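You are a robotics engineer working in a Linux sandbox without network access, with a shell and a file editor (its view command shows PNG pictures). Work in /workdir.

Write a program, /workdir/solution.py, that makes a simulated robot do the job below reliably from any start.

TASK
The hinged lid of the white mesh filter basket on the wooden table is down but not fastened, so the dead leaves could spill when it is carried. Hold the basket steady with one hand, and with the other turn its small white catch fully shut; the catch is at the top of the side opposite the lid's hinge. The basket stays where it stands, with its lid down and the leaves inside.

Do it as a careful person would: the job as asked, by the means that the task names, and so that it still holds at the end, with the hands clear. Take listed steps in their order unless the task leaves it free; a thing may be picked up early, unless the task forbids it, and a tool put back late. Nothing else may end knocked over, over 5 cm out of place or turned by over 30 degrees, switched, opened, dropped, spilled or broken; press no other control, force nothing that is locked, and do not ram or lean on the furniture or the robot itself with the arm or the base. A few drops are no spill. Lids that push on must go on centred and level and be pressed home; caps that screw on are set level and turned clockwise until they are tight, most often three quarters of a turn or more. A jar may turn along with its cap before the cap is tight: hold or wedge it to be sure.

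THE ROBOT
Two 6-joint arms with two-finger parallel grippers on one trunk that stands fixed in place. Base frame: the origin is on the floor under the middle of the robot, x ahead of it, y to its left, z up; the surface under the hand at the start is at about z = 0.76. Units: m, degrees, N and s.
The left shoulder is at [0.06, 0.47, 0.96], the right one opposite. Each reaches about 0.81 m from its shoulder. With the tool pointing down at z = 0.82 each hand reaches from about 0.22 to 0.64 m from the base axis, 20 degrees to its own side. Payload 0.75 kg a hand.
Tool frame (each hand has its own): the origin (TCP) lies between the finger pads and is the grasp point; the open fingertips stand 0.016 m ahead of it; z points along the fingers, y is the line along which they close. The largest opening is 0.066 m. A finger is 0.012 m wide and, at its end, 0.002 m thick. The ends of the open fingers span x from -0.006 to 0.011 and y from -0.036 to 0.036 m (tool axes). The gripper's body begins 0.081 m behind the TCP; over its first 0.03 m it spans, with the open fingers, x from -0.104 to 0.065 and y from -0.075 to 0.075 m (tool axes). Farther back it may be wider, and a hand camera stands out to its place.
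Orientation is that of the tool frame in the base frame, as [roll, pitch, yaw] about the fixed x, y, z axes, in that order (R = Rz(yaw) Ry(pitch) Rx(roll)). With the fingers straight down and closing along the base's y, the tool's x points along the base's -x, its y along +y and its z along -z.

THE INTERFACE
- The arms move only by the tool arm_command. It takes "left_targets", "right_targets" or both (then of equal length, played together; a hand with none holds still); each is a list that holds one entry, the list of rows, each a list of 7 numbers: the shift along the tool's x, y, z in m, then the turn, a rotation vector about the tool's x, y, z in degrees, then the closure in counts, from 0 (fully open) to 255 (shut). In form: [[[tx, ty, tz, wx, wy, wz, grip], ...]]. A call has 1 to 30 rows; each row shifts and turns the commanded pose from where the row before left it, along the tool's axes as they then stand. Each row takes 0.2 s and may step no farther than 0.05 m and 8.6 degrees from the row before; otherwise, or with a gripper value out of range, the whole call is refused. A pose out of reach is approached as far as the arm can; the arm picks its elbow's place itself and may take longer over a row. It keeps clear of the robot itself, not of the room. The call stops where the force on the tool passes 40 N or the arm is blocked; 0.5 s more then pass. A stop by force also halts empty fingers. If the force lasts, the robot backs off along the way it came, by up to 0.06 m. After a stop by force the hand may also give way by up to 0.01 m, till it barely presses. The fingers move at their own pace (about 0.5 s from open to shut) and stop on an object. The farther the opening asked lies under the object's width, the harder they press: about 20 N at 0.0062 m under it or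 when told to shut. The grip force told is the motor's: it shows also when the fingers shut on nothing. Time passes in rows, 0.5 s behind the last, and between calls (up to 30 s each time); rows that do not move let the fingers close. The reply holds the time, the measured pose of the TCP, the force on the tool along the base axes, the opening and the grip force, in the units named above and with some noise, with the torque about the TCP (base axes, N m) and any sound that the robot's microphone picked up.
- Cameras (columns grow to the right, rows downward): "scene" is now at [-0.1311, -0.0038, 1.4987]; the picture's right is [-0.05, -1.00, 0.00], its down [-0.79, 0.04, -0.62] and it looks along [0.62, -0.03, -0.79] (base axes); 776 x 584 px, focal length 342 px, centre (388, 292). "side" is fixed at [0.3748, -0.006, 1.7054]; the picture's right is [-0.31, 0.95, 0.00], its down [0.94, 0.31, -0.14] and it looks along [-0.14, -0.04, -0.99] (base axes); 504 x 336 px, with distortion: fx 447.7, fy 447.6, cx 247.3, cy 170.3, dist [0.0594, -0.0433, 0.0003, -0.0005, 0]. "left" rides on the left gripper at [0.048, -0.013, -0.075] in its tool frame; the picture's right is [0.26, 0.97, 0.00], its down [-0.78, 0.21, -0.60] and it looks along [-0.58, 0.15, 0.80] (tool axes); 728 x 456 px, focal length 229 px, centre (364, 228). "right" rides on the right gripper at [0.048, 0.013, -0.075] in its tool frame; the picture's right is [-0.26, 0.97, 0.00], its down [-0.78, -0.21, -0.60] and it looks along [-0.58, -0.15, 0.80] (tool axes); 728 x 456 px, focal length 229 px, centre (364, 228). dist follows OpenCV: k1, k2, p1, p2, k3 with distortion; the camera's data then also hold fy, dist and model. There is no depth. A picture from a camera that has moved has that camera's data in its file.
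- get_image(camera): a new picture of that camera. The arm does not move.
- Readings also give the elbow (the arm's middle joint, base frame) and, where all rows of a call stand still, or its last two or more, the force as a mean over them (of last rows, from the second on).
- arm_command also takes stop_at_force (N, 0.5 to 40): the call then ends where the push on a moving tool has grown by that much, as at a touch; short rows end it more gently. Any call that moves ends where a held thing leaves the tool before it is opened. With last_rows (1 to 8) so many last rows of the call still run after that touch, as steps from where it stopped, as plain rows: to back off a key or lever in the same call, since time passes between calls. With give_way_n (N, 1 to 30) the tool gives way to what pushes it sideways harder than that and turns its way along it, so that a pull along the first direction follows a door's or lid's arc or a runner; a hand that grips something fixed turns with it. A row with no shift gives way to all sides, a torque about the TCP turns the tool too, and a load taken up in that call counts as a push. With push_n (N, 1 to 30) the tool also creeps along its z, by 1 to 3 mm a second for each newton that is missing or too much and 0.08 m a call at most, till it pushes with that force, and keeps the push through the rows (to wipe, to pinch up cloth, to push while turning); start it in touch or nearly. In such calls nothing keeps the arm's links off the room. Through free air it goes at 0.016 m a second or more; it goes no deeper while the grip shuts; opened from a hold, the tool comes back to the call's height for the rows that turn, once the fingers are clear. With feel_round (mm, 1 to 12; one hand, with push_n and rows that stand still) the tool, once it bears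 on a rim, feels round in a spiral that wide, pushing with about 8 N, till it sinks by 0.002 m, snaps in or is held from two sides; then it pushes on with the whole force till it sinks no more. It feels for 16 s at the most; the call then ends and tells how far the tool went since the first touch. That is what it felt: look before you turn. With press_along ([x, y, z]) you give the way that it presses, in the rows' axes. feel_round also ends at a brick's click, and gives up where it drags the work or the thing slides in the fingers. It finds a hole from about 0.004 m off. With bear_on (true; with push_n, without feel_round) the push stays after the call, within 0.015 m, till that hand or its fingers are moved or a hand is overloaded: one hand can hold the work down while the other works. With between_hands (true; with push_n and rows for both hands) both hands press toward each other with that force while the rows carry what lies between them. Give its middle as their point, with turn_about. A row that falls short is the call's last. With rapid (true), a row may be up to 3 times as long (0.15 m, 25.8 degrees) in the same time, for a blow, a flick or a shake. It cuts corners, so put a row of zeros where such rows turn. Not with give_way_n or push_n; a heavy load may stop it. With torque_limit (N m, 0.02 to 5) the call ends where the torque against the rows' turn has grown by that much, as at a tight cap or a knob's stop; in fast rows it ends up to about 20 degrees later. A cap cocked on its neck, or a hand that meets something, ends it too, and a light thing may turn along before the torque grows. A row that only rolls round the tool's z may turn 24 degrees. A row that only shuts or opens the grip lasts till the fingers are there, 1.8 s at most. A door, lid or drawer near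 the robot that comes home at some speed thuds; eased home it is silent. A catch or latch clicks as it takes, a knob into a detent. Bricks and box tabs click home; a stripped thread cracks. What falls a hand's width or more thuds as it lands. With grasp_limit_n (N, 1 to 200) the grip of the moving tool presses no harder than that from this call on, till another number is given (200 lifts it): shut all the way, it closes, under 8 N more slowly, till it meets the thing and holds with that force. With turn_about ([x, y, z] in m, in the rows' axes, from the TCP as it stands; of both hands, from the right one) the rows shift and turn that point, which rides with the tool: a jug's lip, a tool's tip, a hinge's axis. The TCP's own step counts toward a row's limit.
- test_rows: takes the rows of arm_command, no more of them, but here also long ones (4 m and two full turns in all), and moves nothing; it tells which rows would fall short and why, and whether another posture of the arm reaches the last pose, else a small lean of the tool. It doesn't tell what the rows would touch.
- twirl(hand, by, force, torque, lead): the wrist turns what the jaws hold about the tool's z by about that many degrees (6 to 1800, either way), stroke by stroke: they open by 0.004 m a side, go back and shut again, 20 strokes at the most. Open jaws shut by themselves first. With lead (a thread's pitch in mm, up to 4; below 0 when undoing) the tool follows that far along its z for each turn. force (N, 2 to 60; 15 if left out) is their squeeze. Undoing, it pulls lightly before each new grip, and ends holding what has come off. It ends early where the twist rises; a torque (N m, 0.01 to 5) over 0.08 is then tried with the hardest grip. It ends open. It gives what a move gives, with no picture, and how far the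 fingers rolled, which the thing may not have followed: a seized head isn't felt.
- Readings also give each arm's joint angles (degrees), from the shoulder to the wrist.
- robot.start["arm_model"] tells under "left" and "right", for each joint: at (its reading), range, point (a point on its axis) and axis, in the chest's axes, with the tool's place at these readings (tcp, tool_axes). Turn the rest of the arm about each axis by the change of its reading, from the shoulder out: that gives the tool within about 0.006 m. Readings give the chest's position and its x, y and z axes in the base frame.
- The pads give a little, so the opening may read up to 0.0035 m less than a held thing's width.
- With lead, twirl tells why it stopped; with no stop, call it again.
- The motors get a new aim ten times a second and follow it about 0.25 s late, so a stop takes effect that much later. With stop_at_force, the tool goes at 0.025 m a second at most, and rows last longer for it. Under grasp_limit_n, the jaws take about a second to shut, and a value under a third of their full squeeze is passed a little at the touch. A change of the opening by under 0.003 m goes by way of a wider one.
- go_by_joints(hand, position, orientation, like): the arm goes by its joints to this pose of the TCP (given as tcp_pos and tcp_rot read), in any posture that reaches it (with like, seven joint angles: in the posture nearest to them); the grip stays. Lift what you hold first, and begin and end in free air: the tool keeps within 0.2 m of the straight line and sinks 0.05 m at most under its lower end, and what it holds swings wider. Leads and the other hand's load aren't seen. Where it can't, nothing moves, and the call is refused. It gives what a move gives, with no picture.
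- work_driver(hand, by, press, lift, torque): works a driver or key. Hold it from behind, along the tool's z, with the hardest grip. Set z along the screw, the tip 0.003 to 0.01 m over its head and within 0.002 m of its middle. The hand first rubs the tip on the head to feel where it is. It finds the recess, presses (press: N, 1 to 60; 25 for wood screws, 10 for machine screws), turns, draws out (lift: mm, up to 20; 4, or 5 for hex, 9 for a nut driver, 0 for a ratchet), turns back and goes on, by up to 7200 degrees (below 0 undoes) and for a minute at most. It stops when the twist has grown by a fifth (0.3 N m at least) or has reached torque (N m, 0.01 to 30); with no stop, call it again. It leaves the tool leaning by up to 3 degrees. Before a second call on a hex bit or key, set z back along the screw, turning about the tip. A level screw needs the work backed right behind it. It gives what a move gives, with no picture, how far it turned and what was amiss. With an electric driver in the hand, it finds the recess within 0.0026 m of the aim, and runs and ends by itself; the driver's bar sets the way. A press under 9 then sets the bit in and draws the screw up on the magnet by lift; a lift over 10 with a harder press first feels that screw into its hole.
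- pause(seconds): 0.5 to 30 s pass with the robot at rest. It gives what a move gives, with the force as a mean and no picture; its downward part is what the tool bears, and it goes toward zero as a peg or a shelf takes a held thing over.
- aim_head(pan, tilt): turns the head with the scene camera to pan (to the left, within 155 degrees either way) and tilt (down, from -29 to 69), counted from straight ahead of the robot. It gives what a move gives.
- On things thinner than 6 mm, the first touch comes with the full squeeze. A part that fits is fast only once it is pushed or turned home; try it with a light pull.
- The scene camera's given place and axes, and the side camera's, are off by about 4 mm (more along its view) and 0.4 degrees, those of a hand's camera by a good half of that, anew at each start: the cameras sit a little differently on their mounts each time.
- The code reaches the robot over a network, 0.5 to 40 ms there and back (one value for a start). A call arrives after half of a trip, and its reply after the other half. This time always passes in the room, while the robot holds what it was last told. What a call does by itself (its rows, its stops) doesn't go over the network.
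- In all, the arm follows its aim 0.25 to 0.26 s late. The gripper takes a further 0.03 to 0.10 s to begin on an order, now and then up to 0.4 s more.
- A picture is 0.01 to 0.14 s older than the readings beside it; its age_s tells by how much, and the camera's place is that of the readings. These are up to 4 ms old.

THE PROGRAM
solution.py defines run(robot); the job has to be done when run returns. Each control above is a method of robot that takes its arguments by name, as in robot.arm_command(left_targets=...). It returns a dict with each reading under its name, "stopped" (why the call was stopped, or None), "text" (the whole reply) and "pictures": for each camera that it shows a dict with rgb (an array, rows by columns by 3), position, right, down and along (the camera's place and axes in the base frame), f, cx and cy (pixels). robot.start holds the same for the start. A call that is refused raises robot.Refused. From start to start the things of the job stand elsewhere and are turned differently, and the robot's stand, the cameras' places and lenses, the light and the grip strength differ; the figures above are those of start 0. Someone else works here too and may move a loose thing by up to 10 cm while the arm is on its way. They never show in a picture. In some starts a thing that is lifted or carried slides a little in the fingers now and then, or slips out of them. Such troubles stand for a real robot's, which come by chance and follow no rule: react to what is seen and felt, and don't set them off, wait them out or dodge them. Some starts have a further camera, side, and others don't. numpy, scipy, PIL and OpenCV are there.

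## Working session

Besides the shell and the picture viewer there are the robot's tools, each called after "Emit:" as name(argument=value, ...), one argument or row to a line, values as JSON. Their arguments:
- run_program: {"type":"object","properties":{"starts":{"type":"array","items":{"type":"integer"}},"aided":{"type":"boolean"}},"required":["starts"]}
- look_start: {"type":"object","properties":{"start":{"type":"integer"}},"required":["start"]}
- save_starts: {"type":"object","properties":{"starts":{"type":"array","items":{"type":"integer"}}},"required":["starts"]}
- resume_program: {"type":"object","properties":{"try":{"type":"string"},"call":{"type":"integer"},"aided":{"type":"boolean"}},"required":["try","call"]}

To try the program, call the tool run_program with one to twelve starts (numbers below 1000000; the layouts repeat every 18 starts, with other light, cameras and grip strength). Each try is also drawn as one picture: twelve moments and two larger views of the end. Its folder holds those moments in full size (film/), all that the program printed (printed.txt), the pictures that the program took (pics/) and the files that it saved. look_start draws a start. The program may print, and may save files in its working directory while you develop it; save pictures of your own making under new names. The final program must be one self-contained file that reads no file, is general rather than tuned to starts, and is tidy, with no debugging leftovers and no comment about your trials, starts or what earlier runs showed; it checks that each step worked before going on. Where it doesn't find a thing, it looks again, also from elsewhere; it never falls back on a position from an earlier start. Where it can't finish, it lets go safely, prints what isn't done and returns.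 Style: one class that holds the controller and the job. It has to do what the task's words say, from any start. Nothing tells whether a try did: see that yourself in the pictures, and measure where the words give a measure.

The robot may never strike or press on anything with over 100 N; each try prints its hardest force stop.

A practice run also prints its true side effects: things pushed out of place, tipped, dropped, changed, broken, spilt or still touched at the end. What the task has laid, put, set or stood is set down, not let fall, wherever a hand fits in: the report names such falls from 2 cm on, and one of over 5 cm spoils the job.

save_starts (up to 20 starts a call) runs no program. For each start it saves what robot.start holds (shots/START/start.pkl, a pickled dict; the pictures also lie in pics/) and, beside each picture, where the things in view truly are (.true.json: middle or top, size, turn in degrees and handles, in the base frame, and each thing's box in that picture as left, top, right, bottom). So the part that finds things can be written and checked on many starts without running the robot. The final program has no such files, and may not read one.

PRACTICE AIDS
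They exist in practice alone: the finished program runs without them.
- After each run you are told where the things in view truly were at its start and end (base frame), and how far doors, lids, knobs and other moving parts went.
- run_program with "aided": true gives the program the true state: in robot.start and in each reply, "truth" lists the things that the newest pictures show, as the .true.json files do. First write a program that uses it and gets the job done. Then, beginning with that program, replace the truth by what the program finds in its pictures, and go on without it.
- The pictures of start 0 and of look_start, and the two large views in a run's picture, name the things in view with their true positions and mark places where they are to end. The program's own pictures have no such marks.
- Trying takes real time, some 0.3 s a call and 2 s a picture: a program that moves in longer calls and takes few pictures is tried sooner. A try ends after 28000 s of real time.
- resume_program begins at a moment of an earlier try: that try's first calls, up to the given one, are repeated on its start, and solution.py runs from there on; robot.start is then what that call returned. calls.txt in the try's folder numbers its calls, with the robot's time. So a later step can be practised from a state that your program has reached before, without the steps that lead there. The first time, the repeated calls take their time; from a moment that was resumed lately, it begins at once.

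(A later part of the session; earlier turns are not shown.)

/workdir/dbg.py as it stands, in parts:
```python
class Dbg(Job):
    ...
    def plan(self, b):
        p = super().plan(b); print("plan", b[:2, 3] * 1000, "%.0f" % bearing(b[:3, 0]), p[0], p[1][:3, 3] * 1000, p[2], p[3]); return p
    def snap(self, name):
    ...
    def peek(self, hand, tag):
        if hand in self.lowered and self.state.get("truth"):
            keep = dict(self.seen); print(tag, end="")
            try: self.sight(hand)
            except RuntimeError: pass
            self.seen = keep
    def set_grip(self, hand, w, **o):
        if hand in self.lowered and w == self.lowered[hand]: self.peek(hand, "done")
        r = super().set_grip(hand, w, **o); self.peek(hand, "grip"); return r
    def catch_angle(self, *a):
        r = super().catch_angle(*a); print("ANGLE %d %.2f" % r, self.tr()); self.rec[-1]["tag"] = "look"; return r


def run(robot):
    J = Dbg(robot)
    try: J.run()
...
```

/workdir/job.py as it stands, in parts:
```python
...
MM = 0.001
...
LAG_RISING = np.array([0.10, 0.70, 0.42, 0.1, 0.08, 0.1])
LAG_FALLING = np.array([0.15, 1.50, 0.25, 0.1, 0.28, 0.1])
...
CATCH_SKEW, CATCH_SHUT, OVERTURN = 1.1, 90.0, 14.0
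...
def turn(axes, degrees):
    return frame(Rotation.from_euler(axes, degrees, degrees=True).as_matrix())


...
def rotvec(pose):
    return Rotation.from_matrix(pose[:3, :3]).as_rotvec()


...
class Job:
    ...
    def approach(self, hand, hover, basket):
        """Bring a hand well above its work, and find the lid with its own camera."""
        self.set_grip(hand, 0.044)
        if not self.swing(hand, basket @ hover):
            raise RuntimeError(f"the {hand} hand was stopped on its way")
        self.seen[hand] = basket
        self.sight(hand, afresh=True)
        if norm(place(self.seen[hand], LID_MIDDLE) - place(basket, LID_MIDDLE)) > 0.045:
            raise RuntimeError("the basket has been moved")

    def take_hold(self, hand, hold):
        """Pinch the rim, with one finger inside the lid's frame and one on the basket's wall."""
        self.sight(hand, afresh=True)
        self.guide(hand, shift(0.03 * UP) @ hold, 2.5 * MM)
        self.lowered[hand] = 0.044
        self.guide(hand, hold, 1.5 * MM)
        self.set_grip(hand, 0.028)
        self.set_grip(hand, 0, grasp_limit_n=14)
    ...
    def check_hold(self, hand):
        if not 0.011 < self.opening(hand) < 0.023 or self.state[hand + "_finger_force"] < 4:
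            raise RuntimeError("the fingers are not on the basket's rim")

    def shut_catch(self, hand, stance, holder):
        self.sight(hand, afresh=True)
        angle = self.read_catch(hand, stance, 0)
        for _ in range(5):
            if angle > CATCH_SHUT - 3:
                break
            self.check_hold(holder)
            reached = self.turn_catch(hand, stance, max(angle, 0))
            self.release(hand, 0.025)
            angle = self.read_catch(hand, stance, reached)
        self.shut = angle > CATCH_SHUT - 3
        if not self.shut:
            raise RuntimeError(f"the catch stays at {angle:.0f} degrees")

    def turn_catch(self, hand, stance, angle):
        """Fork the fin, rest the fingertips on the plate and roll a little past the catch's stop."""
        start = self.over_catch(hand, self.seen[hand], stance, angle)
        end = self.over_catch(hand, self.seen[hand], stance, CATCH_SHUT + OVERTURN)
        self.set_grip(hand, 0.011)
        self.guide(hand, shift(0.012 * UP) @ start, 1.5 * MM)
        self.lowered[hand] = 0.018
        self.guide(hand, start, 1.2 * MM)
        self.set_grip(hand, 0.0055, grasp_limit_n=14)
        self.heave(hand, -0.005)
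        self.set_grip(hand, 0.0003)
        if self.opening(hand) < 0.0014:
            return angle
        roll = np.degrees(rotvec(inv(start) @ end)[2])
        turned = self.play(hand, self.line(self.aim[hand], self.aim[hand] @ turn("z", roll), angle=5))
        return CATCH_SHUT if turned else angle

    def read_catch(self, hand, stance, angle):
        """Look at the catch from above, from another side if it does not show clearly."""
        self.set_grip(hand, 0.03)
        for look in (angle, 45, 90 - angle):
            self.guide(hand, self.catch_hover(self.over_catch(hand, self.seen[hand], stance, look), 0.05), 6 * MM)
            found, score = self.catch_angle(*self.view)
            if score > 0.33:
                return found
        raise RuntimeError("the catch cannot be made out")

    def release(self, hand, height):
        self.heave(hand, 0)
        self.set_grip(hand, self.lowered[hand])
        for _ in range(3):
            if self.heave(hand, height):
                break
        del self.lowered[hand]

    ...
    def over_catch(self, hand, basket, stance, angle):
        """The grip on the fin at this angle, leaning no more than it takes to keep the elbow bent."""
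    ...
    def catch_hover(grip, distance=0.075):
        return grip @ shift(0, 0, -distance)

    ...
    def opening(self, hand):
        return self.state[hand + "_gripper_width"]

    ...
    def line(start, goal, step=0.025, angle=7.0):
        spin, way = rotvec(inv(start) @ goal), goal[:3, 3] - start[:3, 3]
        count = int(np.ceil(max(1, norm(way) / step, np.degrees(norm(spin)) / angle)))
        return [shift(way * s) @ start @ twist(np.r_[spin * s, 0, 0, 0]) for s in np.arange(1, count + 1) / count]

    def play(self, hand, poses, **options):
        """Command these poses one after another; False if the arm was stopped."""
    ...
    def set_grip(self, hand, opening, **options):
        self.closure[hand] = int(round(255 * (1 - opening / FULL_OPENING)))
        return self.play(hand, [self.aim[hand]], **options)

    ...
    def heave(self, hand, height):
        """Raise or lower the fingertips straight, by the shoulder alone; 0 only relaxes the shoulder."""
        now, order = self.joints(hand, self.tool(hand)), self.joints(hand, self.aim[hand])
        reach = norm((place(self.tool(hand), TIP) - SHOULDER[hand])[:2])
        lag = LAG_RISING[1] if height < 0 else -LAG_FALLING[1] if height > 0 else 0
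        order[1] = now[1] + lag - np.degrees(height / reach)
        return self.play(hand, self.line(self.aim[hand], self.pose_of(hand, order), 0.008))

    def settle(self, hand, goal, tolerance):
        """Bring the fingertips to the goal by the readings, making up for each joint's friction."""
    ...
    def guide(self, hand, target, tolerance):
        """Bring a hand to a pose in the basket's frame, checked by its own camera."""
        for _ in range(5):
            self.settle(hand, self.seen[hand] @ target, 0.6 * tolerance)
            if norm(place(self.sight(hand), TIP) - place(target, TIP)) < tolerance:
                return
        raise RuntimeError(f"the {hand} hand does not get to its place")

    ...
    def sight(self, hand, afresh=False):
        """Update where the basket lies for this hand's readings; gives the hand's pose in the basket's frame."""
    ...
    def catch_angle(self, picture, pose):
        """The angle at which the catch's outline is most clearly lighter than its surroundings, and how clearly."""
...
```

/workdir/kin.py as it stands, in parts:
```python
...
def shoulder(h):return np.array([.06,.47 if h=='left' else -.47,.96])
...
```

```bash
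cd /workdir && python - <<'EOF'
s = open('job.py').read()
def rep(a, b):
    global s
    assert s.count(a) == 1, a
    s = s.replace(a, b)
rep('''        self.sight(hand, afresh=True)
        angle = self.read_catch(hand, stance, 0)
        for _ in range(5):
            if angle > CATCH_SHUT - 3:
                break
            self.check_hold(holder)
            reached = self.turn_catch(hand, stance, max(angle, 0))
            self.release(hand, 0.025)
            angle = self.read_catch(hand, stance, reached)
        self.shut = angle > CATCH_SHUT - 3
''', '''        angle = self.read_catch(hand, stance, 0)
        for _ in range(5):
            if angle >= CATCH_SHUT - 1:
                break
            self.check_hold(holder)
            self.turn_catch(hand, stance, max(angle, 0))
            self.release(hand, 0.025)
            angle = self.read_catch(hand, stance, CATCH_SHUT)
        self.shut = angle >= CATCH_SHUT - 3
''')
rep('''        self.lowered[hand] = 0.018
''', '''        self.lowered[hand] = 0.008
''')
rep('''        if self.opening(hand) < 0.0014:
            return angle
        roll = np.degrees(rotvec(inv(start) @ end)[2])
        turned = self.play(hand, self.line(self.aim[hand], self.aim[hand] @ turn("z", roll), angle=5))
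        return CATCH_SHUT if turned else angle
''', '''        if self.opening(hand) > 0.0014:
            roll = np.degrees(rotvec(inv(start) @ end)[2])
            self.play(hand, self.line(self.aim[hand], self.aim[hand] @ turn("z", roll), angle=5))
''')
rep('''        self.set_grip(hand, 0.03)
        for look in (angle, 45, 90 - angle):
            self.guide(hand, self.catch_hover(self.over_catch(hand, self.seen[hand], stance, look), 0.05), 6 * MM)
            found, score = self.catch_angle(*self.view)
''', '''        self.set_grip(hand, 0.03)
        for look in (angle, 45, CATCH_SHUT - angle):
            hover = self.catch_hover(self.over_catch(hand, self.seen[hand], stance, look), 0.055)
            self.settle(hand, self.seen[hand] @ hover, 4 * MM)
            self.sight(hand, afresh=True)
            found, score = self.catch_angle(*self.view)
''')
rep('''    def release(self, hand, height):
        self.heave(hand, 0)
        self.set_grip(hand, self.lowered[hand])
''', '''    def release(self, hand, height):
        """Take the weight off the fingers and open them no more than needed, so that they drag nothing along."""
        self.heave(hand, 0.0005)
        self.set_grip(hand, max(self.lowered[hand], self.opening(hand) + 0.0015))
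''')
rep('''"""Raise or lower the fingertips straight, by the shoulder alone; 0 only relaxes the shoulder."""''', '''"""Raise or lower the fingertips straight, by the shoulder alone."""''')
rep('''lag = LAG_RISING[1] if height < 0 else -LAG_FALLING[1] if height > 0 else 0''', '''lag = LAG_RISING[1] if height < 0 else -LAG_FALLING[1]''')
open('job.py','w').write(s)
s = open('dbg.py').read()
rep('''        if hand in self.lowered and w == self.lowered[hand]: self.peek(hand, "done")
        r = super().set_grip(hand, w, **o); self.peek(hand, "grip"); return r
''', '''        r = super().set_grip(hand, w, **o); self.peek(hand, "grip"); return r
    def heave(self, hand, h):
        if h == 0.0005: self.peek(hand, "done")
        r = super().heave(hand, h)
        if h == 0.0005: self.peek(hand, "ease")
        return r
''')
s = s.replace('''print("plan"''', '''print("plan"''')
open('dbg.py','w').write(s)
EOF
cat job.py dbg.py > solution.py
```

```text
(no output)
```

Emit:
run_program(
  starts=[16,8,14,2,7,6],
  aided=true,
)

```text
start 16: the program ran to its end; ended at 119 s after 90 calls; force stops 0; side effects: none; picture: runs/016_start16/film.png
truly, at the start (base frame, m): filter basket middle [0.546, 0.008, 0.839], turned -76.0 degrees; filter basket catch middle [0.574, -0.072, 0.921], turned to 0.0 degrees (shut 90.0, open 0.0); filter basket lid middle [0.547, 0.01, 0.91], turned to -0.0 degrees (shut 0.0, open 120.0); dead leaf middle [0.476, 0.019, 0.771], turned -56.0 degrees; dead leaf middle [0.511, 0.025, 0.771], turned -86.0 degrees; dead leaf middle [0.49, -0.047, 0.771], turned -91.0 degrees; dead leaf middle [0.572, 0.05, 0.771], turned -36.0 degrees; dead leaf middle [0.523, -0.039, 0.771], turned -64.0 degrees; right hood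 latch middle [0.7, -0.286, 1.106], turned to 0.0 degrees (shut 90.0, open 0.0); dead leaf middle [0.606, -0.007, 0.771], turned -126.0 degrees; cleaner hood middle [0.66, -0.395, 0.998], turned to 80.0 degrees (shut 0.0, open 100.0); rear right guide roller middle [0.587, -0.217, 0.788], turned to -0.0 degrees (shut 0.0, open 360.0)
truly, at the end (base frame, m): filter basket middle [0.544, 0.009, 0.839], turned -76.0 degrees; filter basket catch middle [0.57, -0.069, 0.921], turned to 90.0 degrees (shut 90.0, open 0.0); cleaner hood middle [0.66, -0.395, 0.998], turned to 80.0 degrees (shut 0.0, open 100.0); right hood latch middle [0.7, -0.286, 1.106], turned to 0.0 degrees (shut 90.0, open 0.0); rear right guide roller middle [0.587, -0.217, 0.788], turned to -0.0 degrees (shut 0.0, open 360.0); filter basket lid middle [0.546, 0.01, 0.91], turned to -0.0 degrees (shut 0.0, open 120.0); large o-ring middle [0.36, 0.58, 0.762], turned 90.0 degrees; dead leaf middle [0.489, -0.048, 0.771], turned -91.0 degrees; rear right wheel middle [0.672, -0.215, 0.835], turned to -0.0 degrees (shut 0.0, open 360.0); dead leaf middle [0.474, 0.019, 0.771], turned -56.0 degrees
truly, parts that move: filter basket catch turns from 90 (shut) to 0 (open) degrees: 0 at the start, 0 to 90 on the way, 90 at the end; filter basket lid turns from 0 (shut) to 120 (open) degrees: -0 at the start, -0 to -0 on the way, -0 at the end; right hood latch turns from 90 (shut) to 0 (open) degrees: 0 at the start, 0 to 0 on the way, 0 at the end; cleaner hood turns from 0 (shut) to 100 (open) degrees: 80 at the start, 80 to 80 on the way, 80 at the end; rear right guide roller turns from 0 (shut) to 360 (open) degrees: -0 at the start, -0 to -0 on the way, -0 at the end; left hood latch turns from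 90 (shut) to 0 (open) degrees: 0 at the start, 0 to 0 on the way, 0 at the end; rear right wheel turns from 0 (shut) to 360 (open) degrees: -0 at the start, -0 to -0 on the way, -0 at the end; front right wheel turns from 0 (shut) to 360 (open) degrees: -0 at the start, -0 to -0 on the way, -0 at the end
26.5] ([0.545, 0.008, 0.839], -76.0) CATCH -0.0
ANGLE 1 0.58 ([0.545, 0.008, 0.839], -76.0) CATCH -0.0
  9 r n5 221/240 tip [-2.3  0.3 23. ] lean 24 lat 8 yaw 0.9 bend 36 w 11.0 F 0 seen [567.3 -67.9 924.7] ([0.545, 0.008, 0.839], -76.0) CATCH 0.0
 10 r n4 227/240 tip [-0.5 -0.2 21.8] lean 25 lat 9 yaw 1.2 bend 39 w 11.0 F 0 seen [567.6 -68.4 925.1] ([0.545, 0.008, 0.839], -76.0) CATCH 0.0
 11 r n1 183/209 tip [-1.2 -0.1  9.4] lean 25 lat 9 yaw 1.0 bend 41 w 11.0 F 0 seen [567.6 -69.4 924.8] ([0.544, 0.008, 0.839], -76.0) CATCH -0.0
 12 r n8 171/202 tip [ 0.1 -0.9  5.4] lean 25 lat 9 yaw 1.1 bend 41 w 11.1 F 0 seen [567.8 -69.9 925. ] ([0.544, 0.008, 0.839], -76.0) CATCH 0.1
 13 r n8 184/204 tip [ 0.7 -1.3  6.7] lean 24 lat 9 yaw 1.0 bend 40 w 11.1 F 0 seen [567.6 -69.7 924.7] ([0.544, 0.008, 0.839], -76.0) CATCH 0.1
 14 r n2 191/208 tip [0.1 0.3 9.5] lean 25 lat 9 yaw 1.1 bend 40 w 11.1 F 0 seen [567.4 -69.6 924.8] ([0.544, 0.008, 0.839], -76.0) CATCH 0.1
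grip 15 r n1 196/213 tip [-0.5  1.9 12.5] lean 25 lat 9 yaw 1.2 bend 40 w 6.1 F 0 seen [567.3 -69.6 924.7] ([0.544, 0.008, 0.839], -76.0) CATCH 0.1
grip 16 r n2 175/203 tip [-0.4  2.9  9.1] lean 25 lat 9 yaw 1.2 bend 39 w 3.0 F 16 seen [567.1 -69.6 925.1] ([0.544, 0.008, 0.839], -76.0) CATCH 0.1
done 17 r n1 159/166 tip [-3.1 -0.   7.7] lean 25 lat -25 yaw 102.3 bend 39 w 6.3 F 16 seen [568.6 -68.7 924.5] ([0.545, 0.009, 0.839], -75.0) CATCH 90.0
ease 18 r n1 161/167 tip [-3.  -0.1  7.8] lean 25 lat -24 yaw 102.6 bend 39 w 6.4 F 16 seen [568.5 -68.9 924.9] ([0.545, 0.009, 0.839], -75.0) CATCH 90.0
grip 19 r n1 171/174 tip [-2.8  0.2  8.3] lean 25 lat -25 yaw 103.3 bend 39 w 8.4 F 0 seen [568.6 -68.9 925. ] ([0.545, 0.009, 0.839], -75.0) CATCH 90.0
 20 r n5 275/276 tip [ 13.5 -21.9  59.5] lean 24 lat -23 yaw 89.0 bend 42 w 30.8 F 0 seen [568.7 -64.9 926.9] ([0.545, 0.009, 0.839], -75.0) CATCH 90.0
ANGLE 92 0.64 ([0.545, 0.009, 0.839], -75.0) CATCH 90.0
done 21 l n0 343/409 tip [-120.   -87.2   -8.8] lean 42 lat 35 yaw 80.9 bend 75 w 15.9 F 14 seen [574.9 -60.7 915.7] ([0.545, 0.009, 0.839], -75.0) CATCH 90.0
ease 22 l n1 349/412 tip [-120.2  -87.2   -8.6] lean 42 lat 35 yaw 81.1 bend 75 w 16.1 F 14 seen [574.6 -61.1 915.5] ([0.544, 0.009, 0.839], -76.0) CATCH 90.0
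grip 23 l n1 359/425 tip [-119.7  -87.5   -8. ] lean 42 lat 35 yaw 81.0 bend 75 w 43.9 F 0 seen [574.3 -61.3 915.8] ([0.544, 0.009, 0.839], -76.0) CATCH 90.0
The catch is shut, the lid is down and the basket stands 4 mm from where it was found.

start 8: the program ran to its end; ended at 107 s after 79 calls; force stops 0; side effects: none; picture: runs/016_start8/film.png
truly, at the start (base frame, m): filter basket middle [0.485, 0.045, 0.839], turned -58.0 degrees; filter basket catch middle [0.537, -0.022, 0.921], turned to 0.0 degrees (shut 90.0, open 0.0); filter basket lid middle [0.486, 0.048, 0.91], turned to -0.0 degrees (shut 0.0, open 120.0); dead leaf middle [0.415, 0.034, 0.771], turned -38.0 degrees; dead leaf middle [0.447, 0.05, 0.771], turned -68.0 degrees; dead leaf middle [0.497, 0.093, 0.771], turned -18.0 degrees; dead leaf middle [0.449, -0.024, 0.771], turned -73.0 degrees; dead leaf middle [0.478, -0.007, 0.771], turned -46.0 degrees; dead leaf middle [0.547, 0.05, 0.771], turned -108.0 degrees
truly, at the end (base frame, m): filter basket middle [0.485, 0.046, 0.839], turned -58.0 degrees; filter basket catch middle [0.533, -0.02, 0.921], turned to 90.0 degrees (shut 90.0, open 0.0); filter basket lid middle [0.486, 0.049, 0.91], turned to -0.0 degrees (shut 0.0, open 120.0); spray bottle trigger middle [0.402, 0.636, 0.985], turned to -0.0 degrees (shut 0.0, open 20.0); large o-ring middle [0.36, 0.48, 0.762], turned 90.0 degrees; right hood latch middle [0.7, -0.386, 1.106], turned to 0.0 degrees (shut 90.0, open 0.0); rear right guide roller middle [0.587, -0.317, 0.788], turned to -0.0 degrees (shut 0.0, open 360.0); cleaner hood middle [0.66, -0.495, 0.998], turned to 80.0 degrees (shut 0.0, open 100.0); dead leaf middle [0.497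, 0.094, 0.771], turned -18.0 degrees; dead leaf middle [0.447, 0.051, 0.771], turned -68.0 degrees; dead leaf middle [0.415, 0.035, 0.771], turned -38.0 degrees; small o-ring middle [0.42, 0.56, 0.762], turned 90.0 degrees; control box middle [0.59, 0.5, 0.843], turned 90.0 degrees; power switch middle [0.649, 0.422, 0.841], turned to -14.0 degrees (shut -14.0, open 14.0); dead leaf middle [0.45, -0.024, 0.771], turned -73.0 degrees; rear right wheel middle [0.672, -0.315, 0.835], turned to -0.0 degrees (shut 0.0, open 360.0)
truly, parts that move: filter basket catch turns from 90 (shut) to 0 (open) degrees: 0 at the start, 0 to 90 on the way, 90 at the end; filter basket lid turns from 0 (shut) to 120 (open) degrees: -0 at the start, -0 to -0 on the way, -0 at the end; power switch turns from -14 (shut) to 14 (open) degrees: -14 at the start, -14 to -14 on the way, -14 at the end; rear right guide roller turns from 0 (shut) to 360 (open) degrees: -0 at the start, -0 to -0 on the way, -0 at the end; right hood latch turns from 90 (shut) to 0 (open) degrees: 0 at the start, 0 to 0 on the way, 0 at the end; cleaner hood turns from 0 (shut) to 100 (open) degrees: 80 at the start, 80 to 80 on the way, 80 at the end; rear right wheel turns from 0 (shut) to 360 (open) degrees: -0 at the start, -0 to -0 on the way, -0 at the end; spray bottle trigger turns from 0 (shut) to 20 (open) degrees: -0 at the start, -0 to -0 on the way, -0 at the end
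 seen [528.2 -30.4 915.8] ([0.485, 0.045, 0.839], -58.0) CATCH 0.0
  8 r n2 276/282 tip [ 14.6 -23.2  55.5] lean 29 lat 17 yaw -0.2 bend 40 w 29.9 F 0 seen [534.2 -21.4 925. ] ([0.485, 0.045, 0.839], -58.0) CATCH 0.0
ANGLE 0 0.67 ([0.485, 0.045, 0.839], -58.0) CATCH 0.0
  9 r n5 214/228 tip [-0.3  0.4 23.5] lean 29 lat 18 yaw -0.2 bend 34 w 11.2 F 0 seen [533.7 -22.4 923.8] ([0.485, 0.045, 0.839], -58.0) CATCH 0.0
 10 r n4 221/230 tip [-0.  -0.8 22.4] lean 30 lat 18 yaw -0.1 bend 36 w 11.2 F 0 seen [533.8 -22.6 923.7] ([0.485, 0.045, 0.839], -58.0) CATCH 0.0
 11 r n4 199/226 tip [-0.9  0.3 10.9] lean 30 lat 18 yaw -0.1 bend 38 w 10.8 F 0 seen [534.2 -23.6 923.4] ([0.485, 0.045, 0.839], -58.0) CATCH -0.0
 12 r n8 201/228 tip [-0.7  0.4 10.8] lean 31 lat 18 yaw -0.1 bend 39 w 10.6 F 0 seen [534.2 -24.1 923.5] ([0.485, 0.044, 0.839], -59.0) CATCH 0.0
grip 13 r n1 197/226 tip [ 1.3  0.3 10.4] lean 30 lat 18 yaw 0.1 bend 39 w 5.8 F 1 seen [534.2 -24.1 923.4] ([0.484, 0.045, 0.839], -59.0) CATCH -0.0
grip 14 r n2 195/225 tip [ 0.6  0.5 10.7] lean 31 lat 18 yaw 0.1 bend 39 w 3.7 F 14 seen [534.  -24.  923.5] ([0.485, 0.044, 0.839], -59.0) CATCH -0.0
done 15 r n1 118/118 tip [-2.1 -1.9  9.1] lean 30 lat -29 yaw 102.9 bend 39 w 5.0 F 15 seen [535.2 -24.2 924.1] ([0.485, 0.045, 0.839], -58.0) CATCH 90.0
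STOP stopped in row 4 (right hand): the held thing left the tool; the commanded pose is now the measured one
ease 16 r n1 88/92 tip [-1.7 -2.1 11.2] lean 30 lat -29 yaw 103.7 bend 40 w 0.0 F 25 seen [535.  -23.6 924.9] ([0.485, 0.046, 0.839], -58.0) CATCH 90.0
grip 17 r n1 155/160 tip [-1.4 -3.6 11.5] lean 30 lat -29 yaw 103.5 bend 40 w 8.1 F 0 seen [536.  -22.5 924.6] ([0.485, 0.046, 0.839], -58.0) CATCH 90.0
 18 r n3 263/265 tip [ 17.6 -28.2  52.2] lean 28 lat -24 yaw 89.1 bend 41 w 30.0 F 0 seen [536.9 -19.8 925.7] ([0.485, 0.046, 0.839], -58.0) CATCH 90.0
ANGLE 90 0.55 ([0.485, 0.046, 0.839], -58.0) CATCH 90.0
done 19 l n0 355/413 tip [-119.9  -86.7   -9.3] lean 42 lat 35 yaw 81.5 bend 76 w 16.4 F 11 seen [528.5 -28.5 915.9] ([0.485, 0.046, 0.839], -58.0) CATCH 90.0
ease 20 l n1 353/410 tip [-120.2  -86.8   -9.1] lean 42 lat 34 yaw 81.5 bend 76 w 15.5 F 13 seen [528.3 -28.7 915.7] ([0.485, 0.046, 0.839], -58.0) CATCH 90.0
grip 21 l n1 379/429 tip [-119.9  -86.8   -8.9] lean 42 lat 34 yaw 81.3 bend 76 w 44.1 F 0 seen [528.4 -28.7 916. ] ([0.485, 0.046, 0.839], -58.0) CATCH 90.0
The catch is shut, the lid is down and the basket stands 1 mm from where it was found.

start 14: the program ran to its end; ended at 92 s after 67 calls; force stops 0; side effects: none; picture: runs/016_start14/film.png
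truly, at the start (base frame, m): filter basket middle [0.429, 0.12, 0.839], turned -119.0 degrees; filter basket catch middle [0.396, 0.042, 0.921], turned to 0.0 degrees (shut 90.0, open 0.0); filter basket lid middle [0.431, 0.12, 0.91], turned to -0.0 degrees (shut 0.0, open 120.0); dead leaf middle [0.38, 0.101, 0.771], turned -107.0 degrees; dead leaf middle [0.463, 0.069, 0.771], turned -169.0 degrees; dead leaf middle [0.414, 0.156, 0.771], turned -129.0 degrees; large o-ring middle [0.41, 0.48, 0.762], turned 90.0 degrees; spray bottle trigger middle [0.452, 0.636, 0.985], turned to -0.0 degrees (shut 0.0, open 20.0); rear right guide roller middle [0.637, -0.317, 0.788], turned to -0.0 degrees (shut 0.0, open 360.0)
truly, at the end (base frame, m): filter basket middle [0.429, 0.121, 0.839], turned -118.0 degrees; filter basket catch middle [0.395, 0.047, 0.921], turned to 89.4 degrees (shut 90.0, open 0.0); filter basket lid middle [0.431, 0.121, 0.91], turned to -0.0 degrees (shut 0.0, open 120.0); dead leaf middle [0.384, 0.177, 0.771], turned -99.0 degrees; dead leaf middle [0.414, 0.158, 0.771], turned -129.0 degrees; dead leaf middle [0.38, 0.102, 0.771], turned -106.0 degrees; large o-ring middle [0.41, 0.48, 0.762], turned 90.0 degrees; spray bottle trigger middle [0.452, 0.636, 0.985], turned to -0.0 degrees (shut 0.0, open 20.0); dead leaf middle [0.464, 0.07, 0.771], turned -169.0 degrees; rear right guide roller middle [0.637, -0.317, 0.788], turned to -0.0 degrees (shut 0.0, open 360.0); small o-ring middle [0.47, 0.56, 0.762], turned 90.0 degrees
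truly, parts that move: filter basket catch turns from 90 (shut) to 0 (open) degrees: 0 at the start, 0 to 90 on the way, 89.4 at the end; filter basket lid turns from 0 (shut) to 120 (open) degrees: -0 at the start, -0 to -0 on the way, -0 at the end; spray bottle trigger turns from 0 (shut) to 20 (open) degrees: -0 at the start, -0 to -0 on the way, -0 at the end; rear right guide roller turns from 0 (shut) to 360 (open) degrees: -0 at the start, -0 to -0 on the way, -0 at the end; power switch turns from -14 (shut) to 14 (open) degrees: -14 at the start, -14 to -14 on the way, -14 at the end
0
grip  6 l n1 309/336 tip [-121.2  -87.5  -12.7] lean 37 lat 35 yaw 80.9 bend 114 w 28.1 F 0 seen [405.1  53.4 915.6] ([0.429, 0.12, 0.839], -119.0) CATCH 0.0
grip  7 l n1 301/321 tip [-121.3  -85.6  -12.2] lean 37 lat 35 yaw 80.4 bend 114 w 16.3 F 13 seen [404.3  54.1 915.8] ([0.428, 0.121, 0.839], -119.0) CATCH 0.0
  8 r n2 252/253 tip [20.4  5.3 57.2] lean 20 lat 19 yaw -0.4 bend 39 w 30.3 F 0 seen [391.7  40.6 919.9] ([0.428, 0.121, 0.839], -119.0) CATCH 0.0
ANGLE -1 0.80 ([0.428, 0.121, 0.839], -119.0) CATCH 0.0
  9 r n3 200/215 tip [-0.  -1.8 18.3] lean 21 lat 20 yaw 0.1 bend 39 w 10.9 F 0 seen [393.5  40.1 919.9] ([0.428, 0.121, 0.839], -119.0) CATCH 0.0
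 10 r n2 198/214 tip [-0.1  0.5 18.6] lean 21 lat 20 yaw -0.0 bend 39 w 10.9 F 0 seen [393.6  40.2 919.8] ([0.428, 0.121, 0.839], -119.0) CATCH 0.0
 11 r n6 174/196 tip [ 0.4 -0.3  6.9] lean 21 lat 20 yaw 0.1 bend 41 w 10.9 F 0 seen [394.1  40.  919.7] ([0.428, 0.121, 0.839], -119.0) CATCH 0.0
grip 12 r n1 178/203 tip [ 0.1 -1.   7.2] lean 21 lat 20 yaw 0.0 bend 41 w 5.9 F 0 seen [394.1  40.  919.7] ([0.428, 0.121, 0.839], -119.0) CATCH 0.0
grip 13 r n2 187/206 tip [-0.9 -0.8  6.8] lean 21 lat 20 yaw -0.4 bend 41 w 3.7 F 14 seen [394.5  40.  919.7] ([0.428, 0.122, 0.839], -118.0) CATCH 0.4
done 14 r n1 136/141 tip [-1.3 -0.6  8.2] lean 21 lat 1 yaw 102.8 bend 41 w 5.1 F 15 seen [395.2  39.8 919.5] ([0.428, 0.122, 0.839], -118.0) CATCH 90.0
ease 15 r n1 129/132 tip [-0.6 -0.6  8.2] lean 21 lat 1 yaw 102.9 bend 41 w 5.0 F 14 seen [395.3  39.8 919.5] ([0.428, 0.122, 0.839], -118.0) CATCH 90.0
grip 16 r n1 131/136 tip [-0.6 -0.8  8.2] lean 21 lat 0 yaw 103.8 bend 41 w 9.1 F 0 seen [395.2  39.7 919.3] ([0.428, 0.122, 0.839], -118.0) CATCH 89.4
 17 r n3 282/285 tip [18.5  7.3 59.1] lean 21 lat 6 yaw 89.5 bend 39 w 30.3 F 0 seen [392.9  40.8 920. ] ([0.428, 0.122, 0.839], -118.0) CATCH 89.4
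ANGLE 90 0.44 ([0.428, 0.122, 0.839], -118.0) CATCH 89.4
done 18 l n0 297/320 tip [-121.2  -85.8  -11.8] lean 37 lat 35 yaw 80.4 bend 114 w 15.6 F 12 seen [405.3  54.7 915.7] ([0.428, 0.122, 0.839], -118.0) CATCH 89.4
ease 19 l n1 286/306 tip [-121.1  -86.6   -7.5] lean 37 lat 36 yaw 81.1 bend 114 w 12.1 F 12 seen [405.8  53.9 915.5] ([0.429, 0.121, 0.839], -118.0) CATCH 89.4
grip 20 l n1 329/350 tip [-121.5  -85.7   -6.7] lean 38 lat 36 yaw 81.2 bend 114 w 44.2 F 0 seen [405.7  53.9 915.6] ([0.429, 0.121, 0.839], -118.0) CATCH 89.4
The catch is shut, the lid is down and the basket stands 1 mm from where it was found.

start 2: the program ran to its end; ended at 125 s after 93 calls; force stops 0; side effects: none; picture: runs/016_start2/film.png
truly, at the start (base frame, m): filter basket middle [0.435, -0.089, 0.839], turned 38.0 degrees; filter basket catch middle [0.496, -0.029, 0.921], turned to 0.0 degrees (shut 90.0, open 0.0); filter basket lid middle [0.433, -0.088, 0.91], turned to -0.0 degrees (shut 0.0, open 120.0); dead leaf middle [0.424, -0.028, 0.771], turned -12.0 degrees; dead leaf middle [0.387, -0.082, 0.771], turned 78.0 degrees; dead leaf middle [0.454, -0.156, 0.771], turned 58.0 degrees; dead leaf middle [0.435, -0.127, 0.771], turned 28.0 degrees; dead leaf middle [0.488, -0.089, 0.771], turned 50.0 degrees; dead leaf middle [0.509, -0.116, 0.771], turned 23.0 degrees; right hood latch middle [0.7, -0.386, 1.106], turned to 0.0 degrees (shut 90.0, open 0.0); rear right guide roller middle [0.587, -0.317, 0.788], turned to -0.0 degrees (shut 0.0, open 360.0); cleaner hood middle [0.66, -0.495, 0.998], turned to 80.0 degrees (shut 0.0, open 100.0); rear right wheel middle [0.672, -0.316, 0.835], turned to -0.0 degrees (shut 0.0, open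 360.0); large o-ring middle [0.36, 0.48, 0.762], turned 90.0 degrees
truly, at the end (base frame, m): filter basket middle [0.436, -0.086, 0.839], turned 39.0 degrees; filter basket catch middle [0.496, -0.03, 0.921], turned to 90.0 degrees (shut 90.0, open 0.0); filter basket lid middle [0.433, -0.085, 0.91], turned to -0.0 degrees (shut 0.0, open 120.0); dead leaf middle [0.455, -0.153, 0.771], turned 59.0 degrees; large o-ring middle [0.36, 0.48, 0.762], turned 90.0 degrees; dead leaf middle [0.436, -0.124, 0.771], turned 29.0 degrees; dead leaf middle [0.387, -0.08, 0.771], turned 79.0 degrees; right hood latch middle [0.7, -0.386, 1.106], turned to 0.0 degrees (shut 90.0, open 0.0); rear right guide roller middle [0.587, -0.317, 0.788], turned to -0.0 degrees (shut 0.0, open 360.0); cleaner hood middle [0.66, -0.495, 0.998], turned to 80.0 degrees (shut 0.0, open 100.0); dead leaf middle [0.509, -0.112, 0.771], turned 24.0 degrees; dead leaf middle [0.488, -0.086, 0.771], turned 51.0 degrees; dead leaf middle [0.424, -0.025, 0.771], turned -11.0 degrees; small o-ring middle [0.42, 0.56, 0.762], turned 90.0 degrees; control box middle [0.59, 0.5, 0.843], turned 90.0 degrees; rear right wheel middle [0.672, -0.316, 0.835], turned to -0.0 degrees (shut 0.0, open 360.0)
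truly, parts that move: filter basket catch turns from 90 (shut) to 0 (open) degrees: 0 at the start, 0 to 90 on the way, 90 at the end; filter basket lid turns from 0 (shut) to 120 (open) degrees: -0 at the start, -0 to -0 on the way, -0 at the end; right hood latch turns from 90 (shut) to 0 (open) degrees: 0 at the start, 0 to 0 on the way, 0 at the end; rear right guide roller turns from 0 (shut) to 360 (open) degrees: -0 at the start, -0 to -0 on the way, -0 at the end; cleaner hood turns from 0 (shut) to 100 (open) degrees: 80 at the start, 80 to 80 on the way, 80 at the end; rear right wheel turns from 0 (shut) to 360 (open) degrees: -0 at the start, -0 to -0 on the way, -0 at the end; front right wheel turns from 0 (shut) to 360 (open) degrees: -0 at the start, -0 to -0 on the way, -0 at the end; power switch turns from -14 (shut) to 14 (open) degrees: -14 at the start, -14 to -14 on the way, -14 at the end
[0.435, -0.089, 0.839], 38.0) CATCH 0.0
grip  8 l n1 264/341 tip [-129.1  102.2  -11.5] lean 37 lat 35 yaw 88.1 bend 69 w 15.9 F 12 seen [504.6 -25.6 923.5] ([0.435, -0.087, 0.839], 39.0) CATCH 0.0
  9 r n2 242/261 tip [-21.2   0.7  53.3] lean 19 lat 19 yaw -0.0 bend 41 w 30.1 F 0 seen [492.4 -28.1 921.5] ([0.435, -0.087, 0.839], 39.0) CATCH 0.0
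ANGLE 0 0.80 ([0.435, -0.087, 0.839], 39.0) CATCH 0.0
 10 r n9 157/189 tip [ 0.3  4.6 21.3] lean 20 lat 20 yaw 0.0 bend 37 w 11.3 F 0 seen [495.3 -31.  920.8] ([0.435, -0.087, 0.839], 39.0) CATCH 0.0
 11 r n8 142/183 tip [ 0.5  1.4 18.9] lean 20 lat 20 yaw 0.2 bend 38 w 11.3 F 0 seen [495.4 -31.3 920.9] ([0.435, -0.087, 0.839], 39.0) CATCH 0.0
 12 r n3 136/185 tip [0.5 1.1 6.6] lean 20 lat 20 yaw 0.2 bend 40 w 11.3 F 0 seen [496.3 -32.1 921. ] ([0.435, -0.087, 0.839], 39.0) CATCH 0.0
 13 r n8 133/186 tip [ 0.1 -0.3  6.3] lean 20 lat 20 yaw 0.0 bend 40 w 11.3 F 0 seen [496.3 -32.1 921.1] ([0.435, -0.087, 0.839], 39.0) CATCH 0.0
grip 14 r n1 136/178 tip [ 0.4  0.1 10.9] lean 20 lat 20 yaw 0.0 bend 39 w 6.2 F 0 seen [496.2 -32.  921.2] ([0.435, -0.087, 0.839], 39.0) CATCH 0.0
grip 15 r n2 125/170 tip [0.9 0.5 6.1] lean 20 lat 20 yaw -0.1 bend 39 w 4.0 F 13 seen [496.7 -31.8 920.9] ([0.435, -0.087, 0.839], 39.0) CATCH 0.0
done 16 r n1 143/167 tip [1.6 1.2 7.2] lean 20 lat -5 yaw 102.2 bend 38 w 5.3 F 16 seen [497.4 -31.8 921.2] ([0.436, -0.086, 0.839], 39.0) CATCH 90.0
ease 17 r n1 142/167 tip [1.8 1.2 7.3] lean 20 lat -5 yaw 102.4 bend 39 w 5.3 F 15 seen [497.2 -31.9 921.4] ([0.436, -0.086, 0.839], 39.0) CATCH 90.0
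grip 18 r n1 139/168 tip [0.8 0.4 7.6] lean 20 lat -5 yaw 103.3 bend 39 w 13.8 F 0 seen [496.7 -32.1 921.6] ([0.436, -0.086, 0.839], 39.0) CATCH 88.9
 19 r n3 191/202 tip [-20.8  -6.7  58.8] lean 20 lat -0 yaw 88.9 bend 40 w 30.5 F 0 seen [492.6 -27.2 922.3] ([0.436, -0.086, 0.839], 39.0) CATCH 90.0
ANGLE 90 0.63 ([0.436, -0.086, 0.839], 39.0) CATCH 90.0
done 20 l n0 279/340 tip [-129.1  102.8  -10.8] lean 37 lat 35 yaw 87.7 bend 69 w 15.5 F 13 seen [505.3 -24.2 922.7] ([0.436, -0.086, 0.839], 39.0) CATCH 90.0
ease 21 l n1 276/341 tip [-129.3  102.6  -10.8] lean 37 lat 35 yaw 87.6 bend 69 w 15.6 F 12 seen [505.5 -24.  922.8] ([0.436, -0.086, 0.839], 39.0) CATCH 90.0
grip 22 l n1 262/331 tip [-129.   101.8  -11.5] lean 37 lat 35 yaw 87.6 bend 69 w 43.6 F 0 seen [504.6 -23.5 923.4] ([0.436, -0.086, 0.839], 39.0) CATCH 90.0
The catch is shut, the lid is down and the basket stands 3 mm from where it was found.

start 7: the program ran to its end; ended at 108 s after 85 calls; force stops 0; side effects: none; picture: runs/016_start7/film.png
truly, at the start (base frame, m): filter basket middle [0.489, 0.044, 0.839], turned -117.0 degrees; filter basket catch middle [0.459, -0.035, 0.921], turned to 0.0 degrees (shut 90.0, open 0.0); filter basket lid middle [0.491, 0.045, 0.91], turned to -0.0 degrees (shut 0.0, open 120.0); dead leaf middle [0.443, 0.098, 0.771], turned -96.0 degrees; dead leaf middle [0.473, 0.08, 0.771], turned -126.0 degrees; dead leaf middle [0.411, 0.038, 0.771], turned -132.0 degrees; dead leaf middle [0.441, 0.023, 0.771], turned -104.0 degrees; dead leaf middle [0.535, 0.059, 0.771], turned -77.0 degrees; dead leaf middle [0.525, -0.006, 0.771], turned -167.0 degrees; large o-ring middle [0.36, 0.48, 0.762], turned 90.0 degrees; rear right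 guide roller middle [0.587, -0.317, 0.788], turned to -0.0 degrees (shut 0.0, open 360.0); power switch middle [0.649, 0.422, 0.841], turned to -14.0 degrees (shut -14.0, open 14.0); control box middle [0.59, 0.5, 0.843], turned 90.0 degrees; rear right wheel middle [0.672, -0.316, 0.835], turned to -0.0 degrees (shut 0.0, open 360.0); spray bottle trigger middle [0.403, 0.636, 0.985], turned to -0.0 degrees (shut 0.0, open 20.0)
truly, at the end (base frame, m): filter basket middle [0.49, 0.044, 0.839], turned -117.0 degrees; filter basket catch middle [0.458, -0.032, 0.921], turned to 90.0 degrees (shut 90.0, open 0.0); filter basket lid middle [0.492, 0.044, 0.91], turned to 0.2 degrees (shut 0.0, open 120.0); spray bottle trigger middle [0.403, 0.636, 0.985], turned to -0.0 degrees (shut 0.0, open 20.0); large o-ring middle [0.36, 0.48, 0.762], turned 90.0 degrees; dead leaf middle [0.444, 0.098, 0.771], turned -97.0 degrees; rear right guide roller middle [0.587, -0.317, 0.788], turned to -0.0 degrees (shut 0.0, open 360.0); right hood latch middle [0.7, -0.386, 1.106], turned to 0.0 degrees (shut 90.0, open 0.0); dead leaf middle [0.473, 0.079, 0.771], turned -127.0 degrees; dead leaf middle [0.411, 0.038, 0.771], turned -132.0 degrees; cleaner hood middle [0.66, -0.495, 0.998], turned to 80.0 degrees (shut 0.0, open 100.0); small o-ring middle [0.42, 0.56, 0.762], turned 90.0 degrees; control box middle [0.59, 0.5, 0.843], turned 90.0 degrees; dead leaf middle [0.441, 0.022, 0.771], turned -105.0 degrees; power switch middle [0.649, 0.422, 0.841], turned to -14.0 degrees (shut -14.0, open 14.0); rear right wheel middle [0.672, -0.316, 0.835], turned to -0.0 degrees (shut 0.0, open 360.0)
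truly, parts that move: filter basket catch turns from 90 (shut) to 0 (open) degrees: 0 at the start, 0 to 90 on the way, 90 at the end; filter basket lid turns from 0 (shut) to 120 (open) degrees: -0 at the start, -0 to 0.3 on the way, 0.2 at the end; rear right guide roller turns from 0 (shut) to 360 (open) degrees: -0 at the start, -0 to -0 on the way, -0 at the end; power switch turns from -14 (shut) to 14 (open) degrees: -14 at the start, -14 to -14 on the way, -14 at the end; rear right wheel turns from 0 (shut) to 360 (open) degrees: -0 at the start, -0 to -0 on the way, -0 at the end; spray bottle trigger turns from 0 (shut) to 20 (open) degrees: -0 at the start, -0 to -0 on the way, -0 at the end; right hood latch turns from 90 (shut) to 0 (open) degrees: 0 at the start, 0 to 0 on the way, 0 at the end; cleaner hood turns from 0 (shut) to 100 (open) degrees: 80 at the start, 80 to 80 on the way, 80 at the end
17.0) CATCH 0.0
grip  8 l n1 238/254 tip [-126.3  -85.5   -9.9] lean 36 lat -36 yaw 81.5 bend 96 w 15.4 F 12 seen [464.1 -21.3 907.9] ([0.488, 0.044, 0.839], -117.0) CATCH 0.0
  9 r n2 249/250 tip [14.8  5.3 59.2] lean 16 lat 16 yaw -0.0 bend 41 w 29.9 F 0 seen [456.2 -30.4 917.4] ([0.488, 0.044, 0.839], -117.0) CATCH 0.0
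ANGLE 0 0.70 ([0.488, 0.044, 0.839], -117.0) CATCH 0.0
 10 r n9 198/214 tip [-1.9  2.1 21.1] lean 16 lat 16 yaw -0.1 bend 41 w 11.4 F 0 seen [454.3 -29.7 917.2] ([0.488, 0.044, 0.839], -117.0) CATCH -0.0
 11 r n8 189/212 tip [-0.2 -0.1 21.1] lean 16 lat 15 yaw 0.1 bend 42 w 11.4 F 0 seen [454.5 -29.9 917.2] ([0.488, 0.044, 0.839], -117.0) CATCH 0.0
 12 r n2 186/206 tip [-0.4  0.1 18.5] lean 16 lat 15 yaw 0.0 bend 42 w 11.4 F 0 seen [454.4 -29.8 917.2] ([0.488, 0.044, 0.839], -117.0) CATCH 0.0
 13 r n6 161/184 tip [-0.4  0.5  6.4] lean 16 lat 15 yaw 0.2 bend 44 w 11.1 F 0 seen [453.7 -29.8 917. ] ([0.488, 0.044, 0.839], -117.0) CATCH 0.2
grip 14 r n1 167/188 tip [0.2 1.2 6.2] lean 16 lat 15 yaw 0.1 bend 44 w 6.6 F 1 seen [454.2 -29.7 917.2] ([0.489, 0.044, 0.839], -117.0) CATCH 2.7
grip 15 r n2 170/192 tip [-0.8  1.3  6.5] lean 16 lat 16 yaw 0.2 bend 44 w 3.6 F 14 seen [453.7 -30.  917.2] ([0.488, 0.044, 0.839], -117.0) CATCH 0.3
done 16 r n1 138/141 tip [-1.8 -0.8  7.4] lean 16 lat -2 yaw 102.9 bend 44 w 5.6 F 16 seen [454.8 -30.8 917.5] ([0.489, 0.044, 0.839], -117.0) CATCH 90.0
ease 17 r n1 140/144 tip [-1.9 -0.8  7.4] lean 16 lat -2 yaw 103.1 bend 44 w 5.6 F 16 seen [454.8 -31.  917.7] ([0.489, 0.044, 0.839], -117.0) CATCH 90.0
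grip 18 r n1 149/150 tip [-0.6 -2.   7.4] lean 16 lat -2 yaw 103.1 bend 45 w 11.9 F 0 seen [456.2 -30.5 917.6] ([0.49, 0.044, 0.839], -116.0) CATCH 90.0
 19 r n3 284/284 tip [13.8 -2.9 57.3] lean 15 lat 2 yaw 90.3 bend 40 w 29.7 F 0 seen [457.5 -32.4 918. ] ([0.489, 0.043, 0.839], -117.0) CATCH 90.0
ANGLE 91 0.54 ([0.489, 0.043, 0.839], -117.0) CATCH 90.0
done 20 l n0 239/255 tip [-126.3  -85.8   -8.4] lean 36 lat -36 yaw 81.5 bend 95 w 13.9 F 12 seen [464.7 -22.5 907.9] ([0.489, 0.043, 0.839], -117.0) CATCH 90.0
ease 21 l n1 241/256 tip [-126.4  -86.1   -6.8] lean 36 lat -36 yaw 81.7 bend 95 w 12.5 F 12 seen [465.  -22.4 907.9] ([0.49, 0.043, 0.839], -117.0) CATCH 90.0
grip 22 l n1 240/258 tip [-126.7  -86.1   -6.8] lean 36 lat -36 yaw 81.7 bend 96 w 43.4 F 0 seen [464.8 -22.2 908.3] ([0.49, 0.044, 0.839], -117.0) CATCH 90.0
The catch is shut, the lid is down and the basket stands 2 mm from where it was found.

start 6: the program ran to its end; ended at 100 s after 70 calls; force stops 0; side effects: none; picture: runs/016_start6/film.png
truly, at the start (base frame, m): filter basket middle [0.492, -0.025, 0.839], turned 161.0 degrees; filter basket catch middle [0.409, -0.006, 0.921], turned to 0.0 degrees (shut 90.0, open 0.0); filter basket lid middle [0.493, -0.027, 0.91], turned to -0.0 degrees (shut 0.0, open 120.0); dead leaf middle [0.447, -0.067, 0.771], turned 111.0 degrees; dead leaf middle [0.464, 0.02, 0.771], turned 173.0 degrees; dead leaf middle [0.476, 0.052, 0.771], turned 146.0 degrees; dead leaf middle [0.513, -0.069, 0.771], turned -159.0 degrees; dead leaf middle [0.525, -0.005, 0.771], turned 151.0 degrees; dead leaf middle [0.539, 0.027, 0.771], turned -179.0 degrees; rear right guide roller middle [0.587, -0.217, 0.788], turned to -0.0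 degrees (shut 0.0, open 360.0)
truly, at the end (base frame, m): filter basket middle [0.493, -0.027, 0.839], turned 161.0 degrees; filter basket catch middle [0.414, -0.005, 0.921], turned to 88.9 degrees (shut 90.0, open 0.0); filter basket lid middle [0.493, -0.029, 0.91], turned to -0.0 degrees (shut 0.0, open 120.0); cleaner hood middle [0.66, -0.395, 0.998], turned to 80.0 degrees (shut 0.0, open 100.0); right hood latch middle [0.7, -0.286, 1.106], turned to 0.0 degrees (shut 90.0, open 0.0); dead leaf middle [0.447, -0.069, 0.771], turned 111.0 degrees; rear right guide roller middle [0.587, -0.217, 0.788], turned to -0.0 degrees (shut 0.0, open 360.0); large o-ring middle [0.36, 0.58, 0.762], turned 90.0 degrees; dead leaf middle [0.477, 0.05, 0.771], turned 146.0 degrees; dead leaf middle [0.514, -0.071, 0.771], turned -159.0 degrees; dead leaf middle [0.465, 0.018, 0.771], turned 173.0 degrees
truly, parts that move: filter basket catch turns from 90 (shut) to 0 (open) degrees: 0 at the start, 0 to 90 on the way, 88.9 at the end; filter basket lid turns from 0 (shut) to 120 (open) degrees: -0 at the start, -0 to -0 on the way, -0 at the end; rear right guide roller turns from 0 (shut) to 360 (open) degrees: -0 at the start, -0 to -0 on the way, -0 at the end; cleaner hood turns from 0 (shut) to 100 (open) degrees: 80 at the start, 80 to 80 on the way, 80 at the end; right hood latch turns from 90 (shut) to 0 (open) degrees: 0 at the start, 0 to 0 on the way, 0 at the end; rear right wheel turns from 0 (shut) to 360 (open) degrees: -0 at the start, -0 to -0 on the way, -0 at the end; front right wheel turns from 0 (shut) to 360 (open) degrees: -0 at the start, -0 to -0 on the way, -0 at the end; left hood latch turns from 90 (shut) to 0 (open) degrees: 0 at the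 start, 0 to 0 on the way, 0 at the end
1/321 tip [-121.3  103.6  -11.9] lean 35 lat -35 yaw 88.2 bend 76 w 44.0 F 0 seen [414.1   2.  909.9] ([0.492, -0.025, 0.839], 161.0) CATCH 0.0
grip  6 r n1 258/313 tip [-121.4  103.7  -11.8] lean 35 lat -35 yaw 88.2 bend 76 w 28.1 F 0 seen [414.    2.1 910. ] ([0.492, -0.025, 0.839], 161.0) CATCH 0.0
grip  7 r n1 260/309 tip [-121.3  101.2  -10.9] lean 35 lat -35 yaw 88.5 bend 76 w 14.6 F 12 seen [414.2   2.  910. ] ([0.492, -0.026, 0.839], 160.0) CATCH 0.0
  8 l n2 315/333 tip [11.5 -9.7 60.7] lean 14 lat 10 yaw 0.2 bend 42 w 29.5 F 0 seen [407.8  -1.8 916.7] ([0.492, -0.026, 0.839], 160.0) CATCH 0.0
ANGLE 1 0.75 ([0.492, -0.026, 0.839], 160.0) CATCH 0.0
  9 l n2 248/256 tip [ 0.4  1.4 20.1] lean 14 lat 10 yaw 1.0 bend 42 w 11.1 F 0 seen [409.   -0.8 917. ] ([0.492, -0.026, 0.839], 160.0) CATCH 0.0
 10 l n5 208/225 tip [0.4 0.1 8. ] lean 14 lat 10 yaw 0.8 bend 44 w 11.1 F 0 seen [409.4  -0.5 917. ] ([0.492, -0.026, 0.839], 160.0) CATCH 0.0
grip 11 l n1 202/219 tip [-0.1  0.4  8.8] lean 14 lat 10 yaw 0.8 bend 44 w 6.1 F 0 seen [409.1  -0.5 917.1] ([0.492, -0.026, 0.839], 160.0) CATCH 0.0
grip 12 l n2 182/203 tip [-0.8  0.9  6.7] lean 14 lat 10 yaw 0.8 bend 44 w 3.4 F 13 seen [409.3  -0.4 917.2] ([0.492, -0.026, 0.839], 161.0) CATCH -0.0
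done 13 l n1 113/114 tip [-0.5 -0.1  6.1] lean 14 lat -12 yaw 103.1 bend 44 w 5.6 F 14 seen [409.3  -1.5 917.2] ([0.492, -0.026, 0.839], 161.0) CATCH 90.0
ease 14 l n1 111/114 tip [-0.4 -0.2  6.2] lean 14 lat -12 yaw 103.1 bend 44 w 5.6 F 14 seen [409.2  -1.7 917.1] ([0.493, -0.026, 0.839], 161.0) CATCH 90.0
grip 15 l n1 125/125 tip [-0.4 -0.   7.3] lean 14 lat -12 yaw 103.8 bend 44 w 7.8 F 0 seen [409.2  -1.7 917.1] ([0.493, -0.026, 0.839], 161.0) CATCH 88.1
 16 l n3 284/284 tip [  7.5 -12.3  60.8] lean 14 lat -9 yaw 90.1 bend 40 w 30.0 F 0 seen [407.5  -3.7 916.9] ([0.493, -0.026, 0.839], 161.0) CATCH 88.9
ANGLE 89 0.66 ([0.493, -0.026, 0.839], 161.0) CATCH 88.9
done 17 r n0 251/308 tip [-121.3  101.4  -10.7] lean 36 lat -36 yaw 88.2 bend 75 w 14.6 F 12 seen [414.7   1.3 909.7] ([0.493, -0.026, 0.839], 161.0) CATCH 88.9
ease 18 r n1 248/308 tip [-121.4  101.3  -10.8] lean 36 lat -36 yaw 88.1 bend 76 w 14.6 F 12 seen [414.6   1.1 909.9] ([0.493, -0.027, 0.839], 161.0) CATCH 88.9
grip 19 r n1 265/320 tip [-121.6  101.2  -10.8] lean 36 lat -36 yaw 88.3 bend 76 w 44.0 F 0 seen [414.4   0.9 909.9] ([0.493, -0.027, 0.839], 161.0) CATCH 88.9
The catch is shut, the lid is down and the basket stands 2 mm from where it was found.
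```

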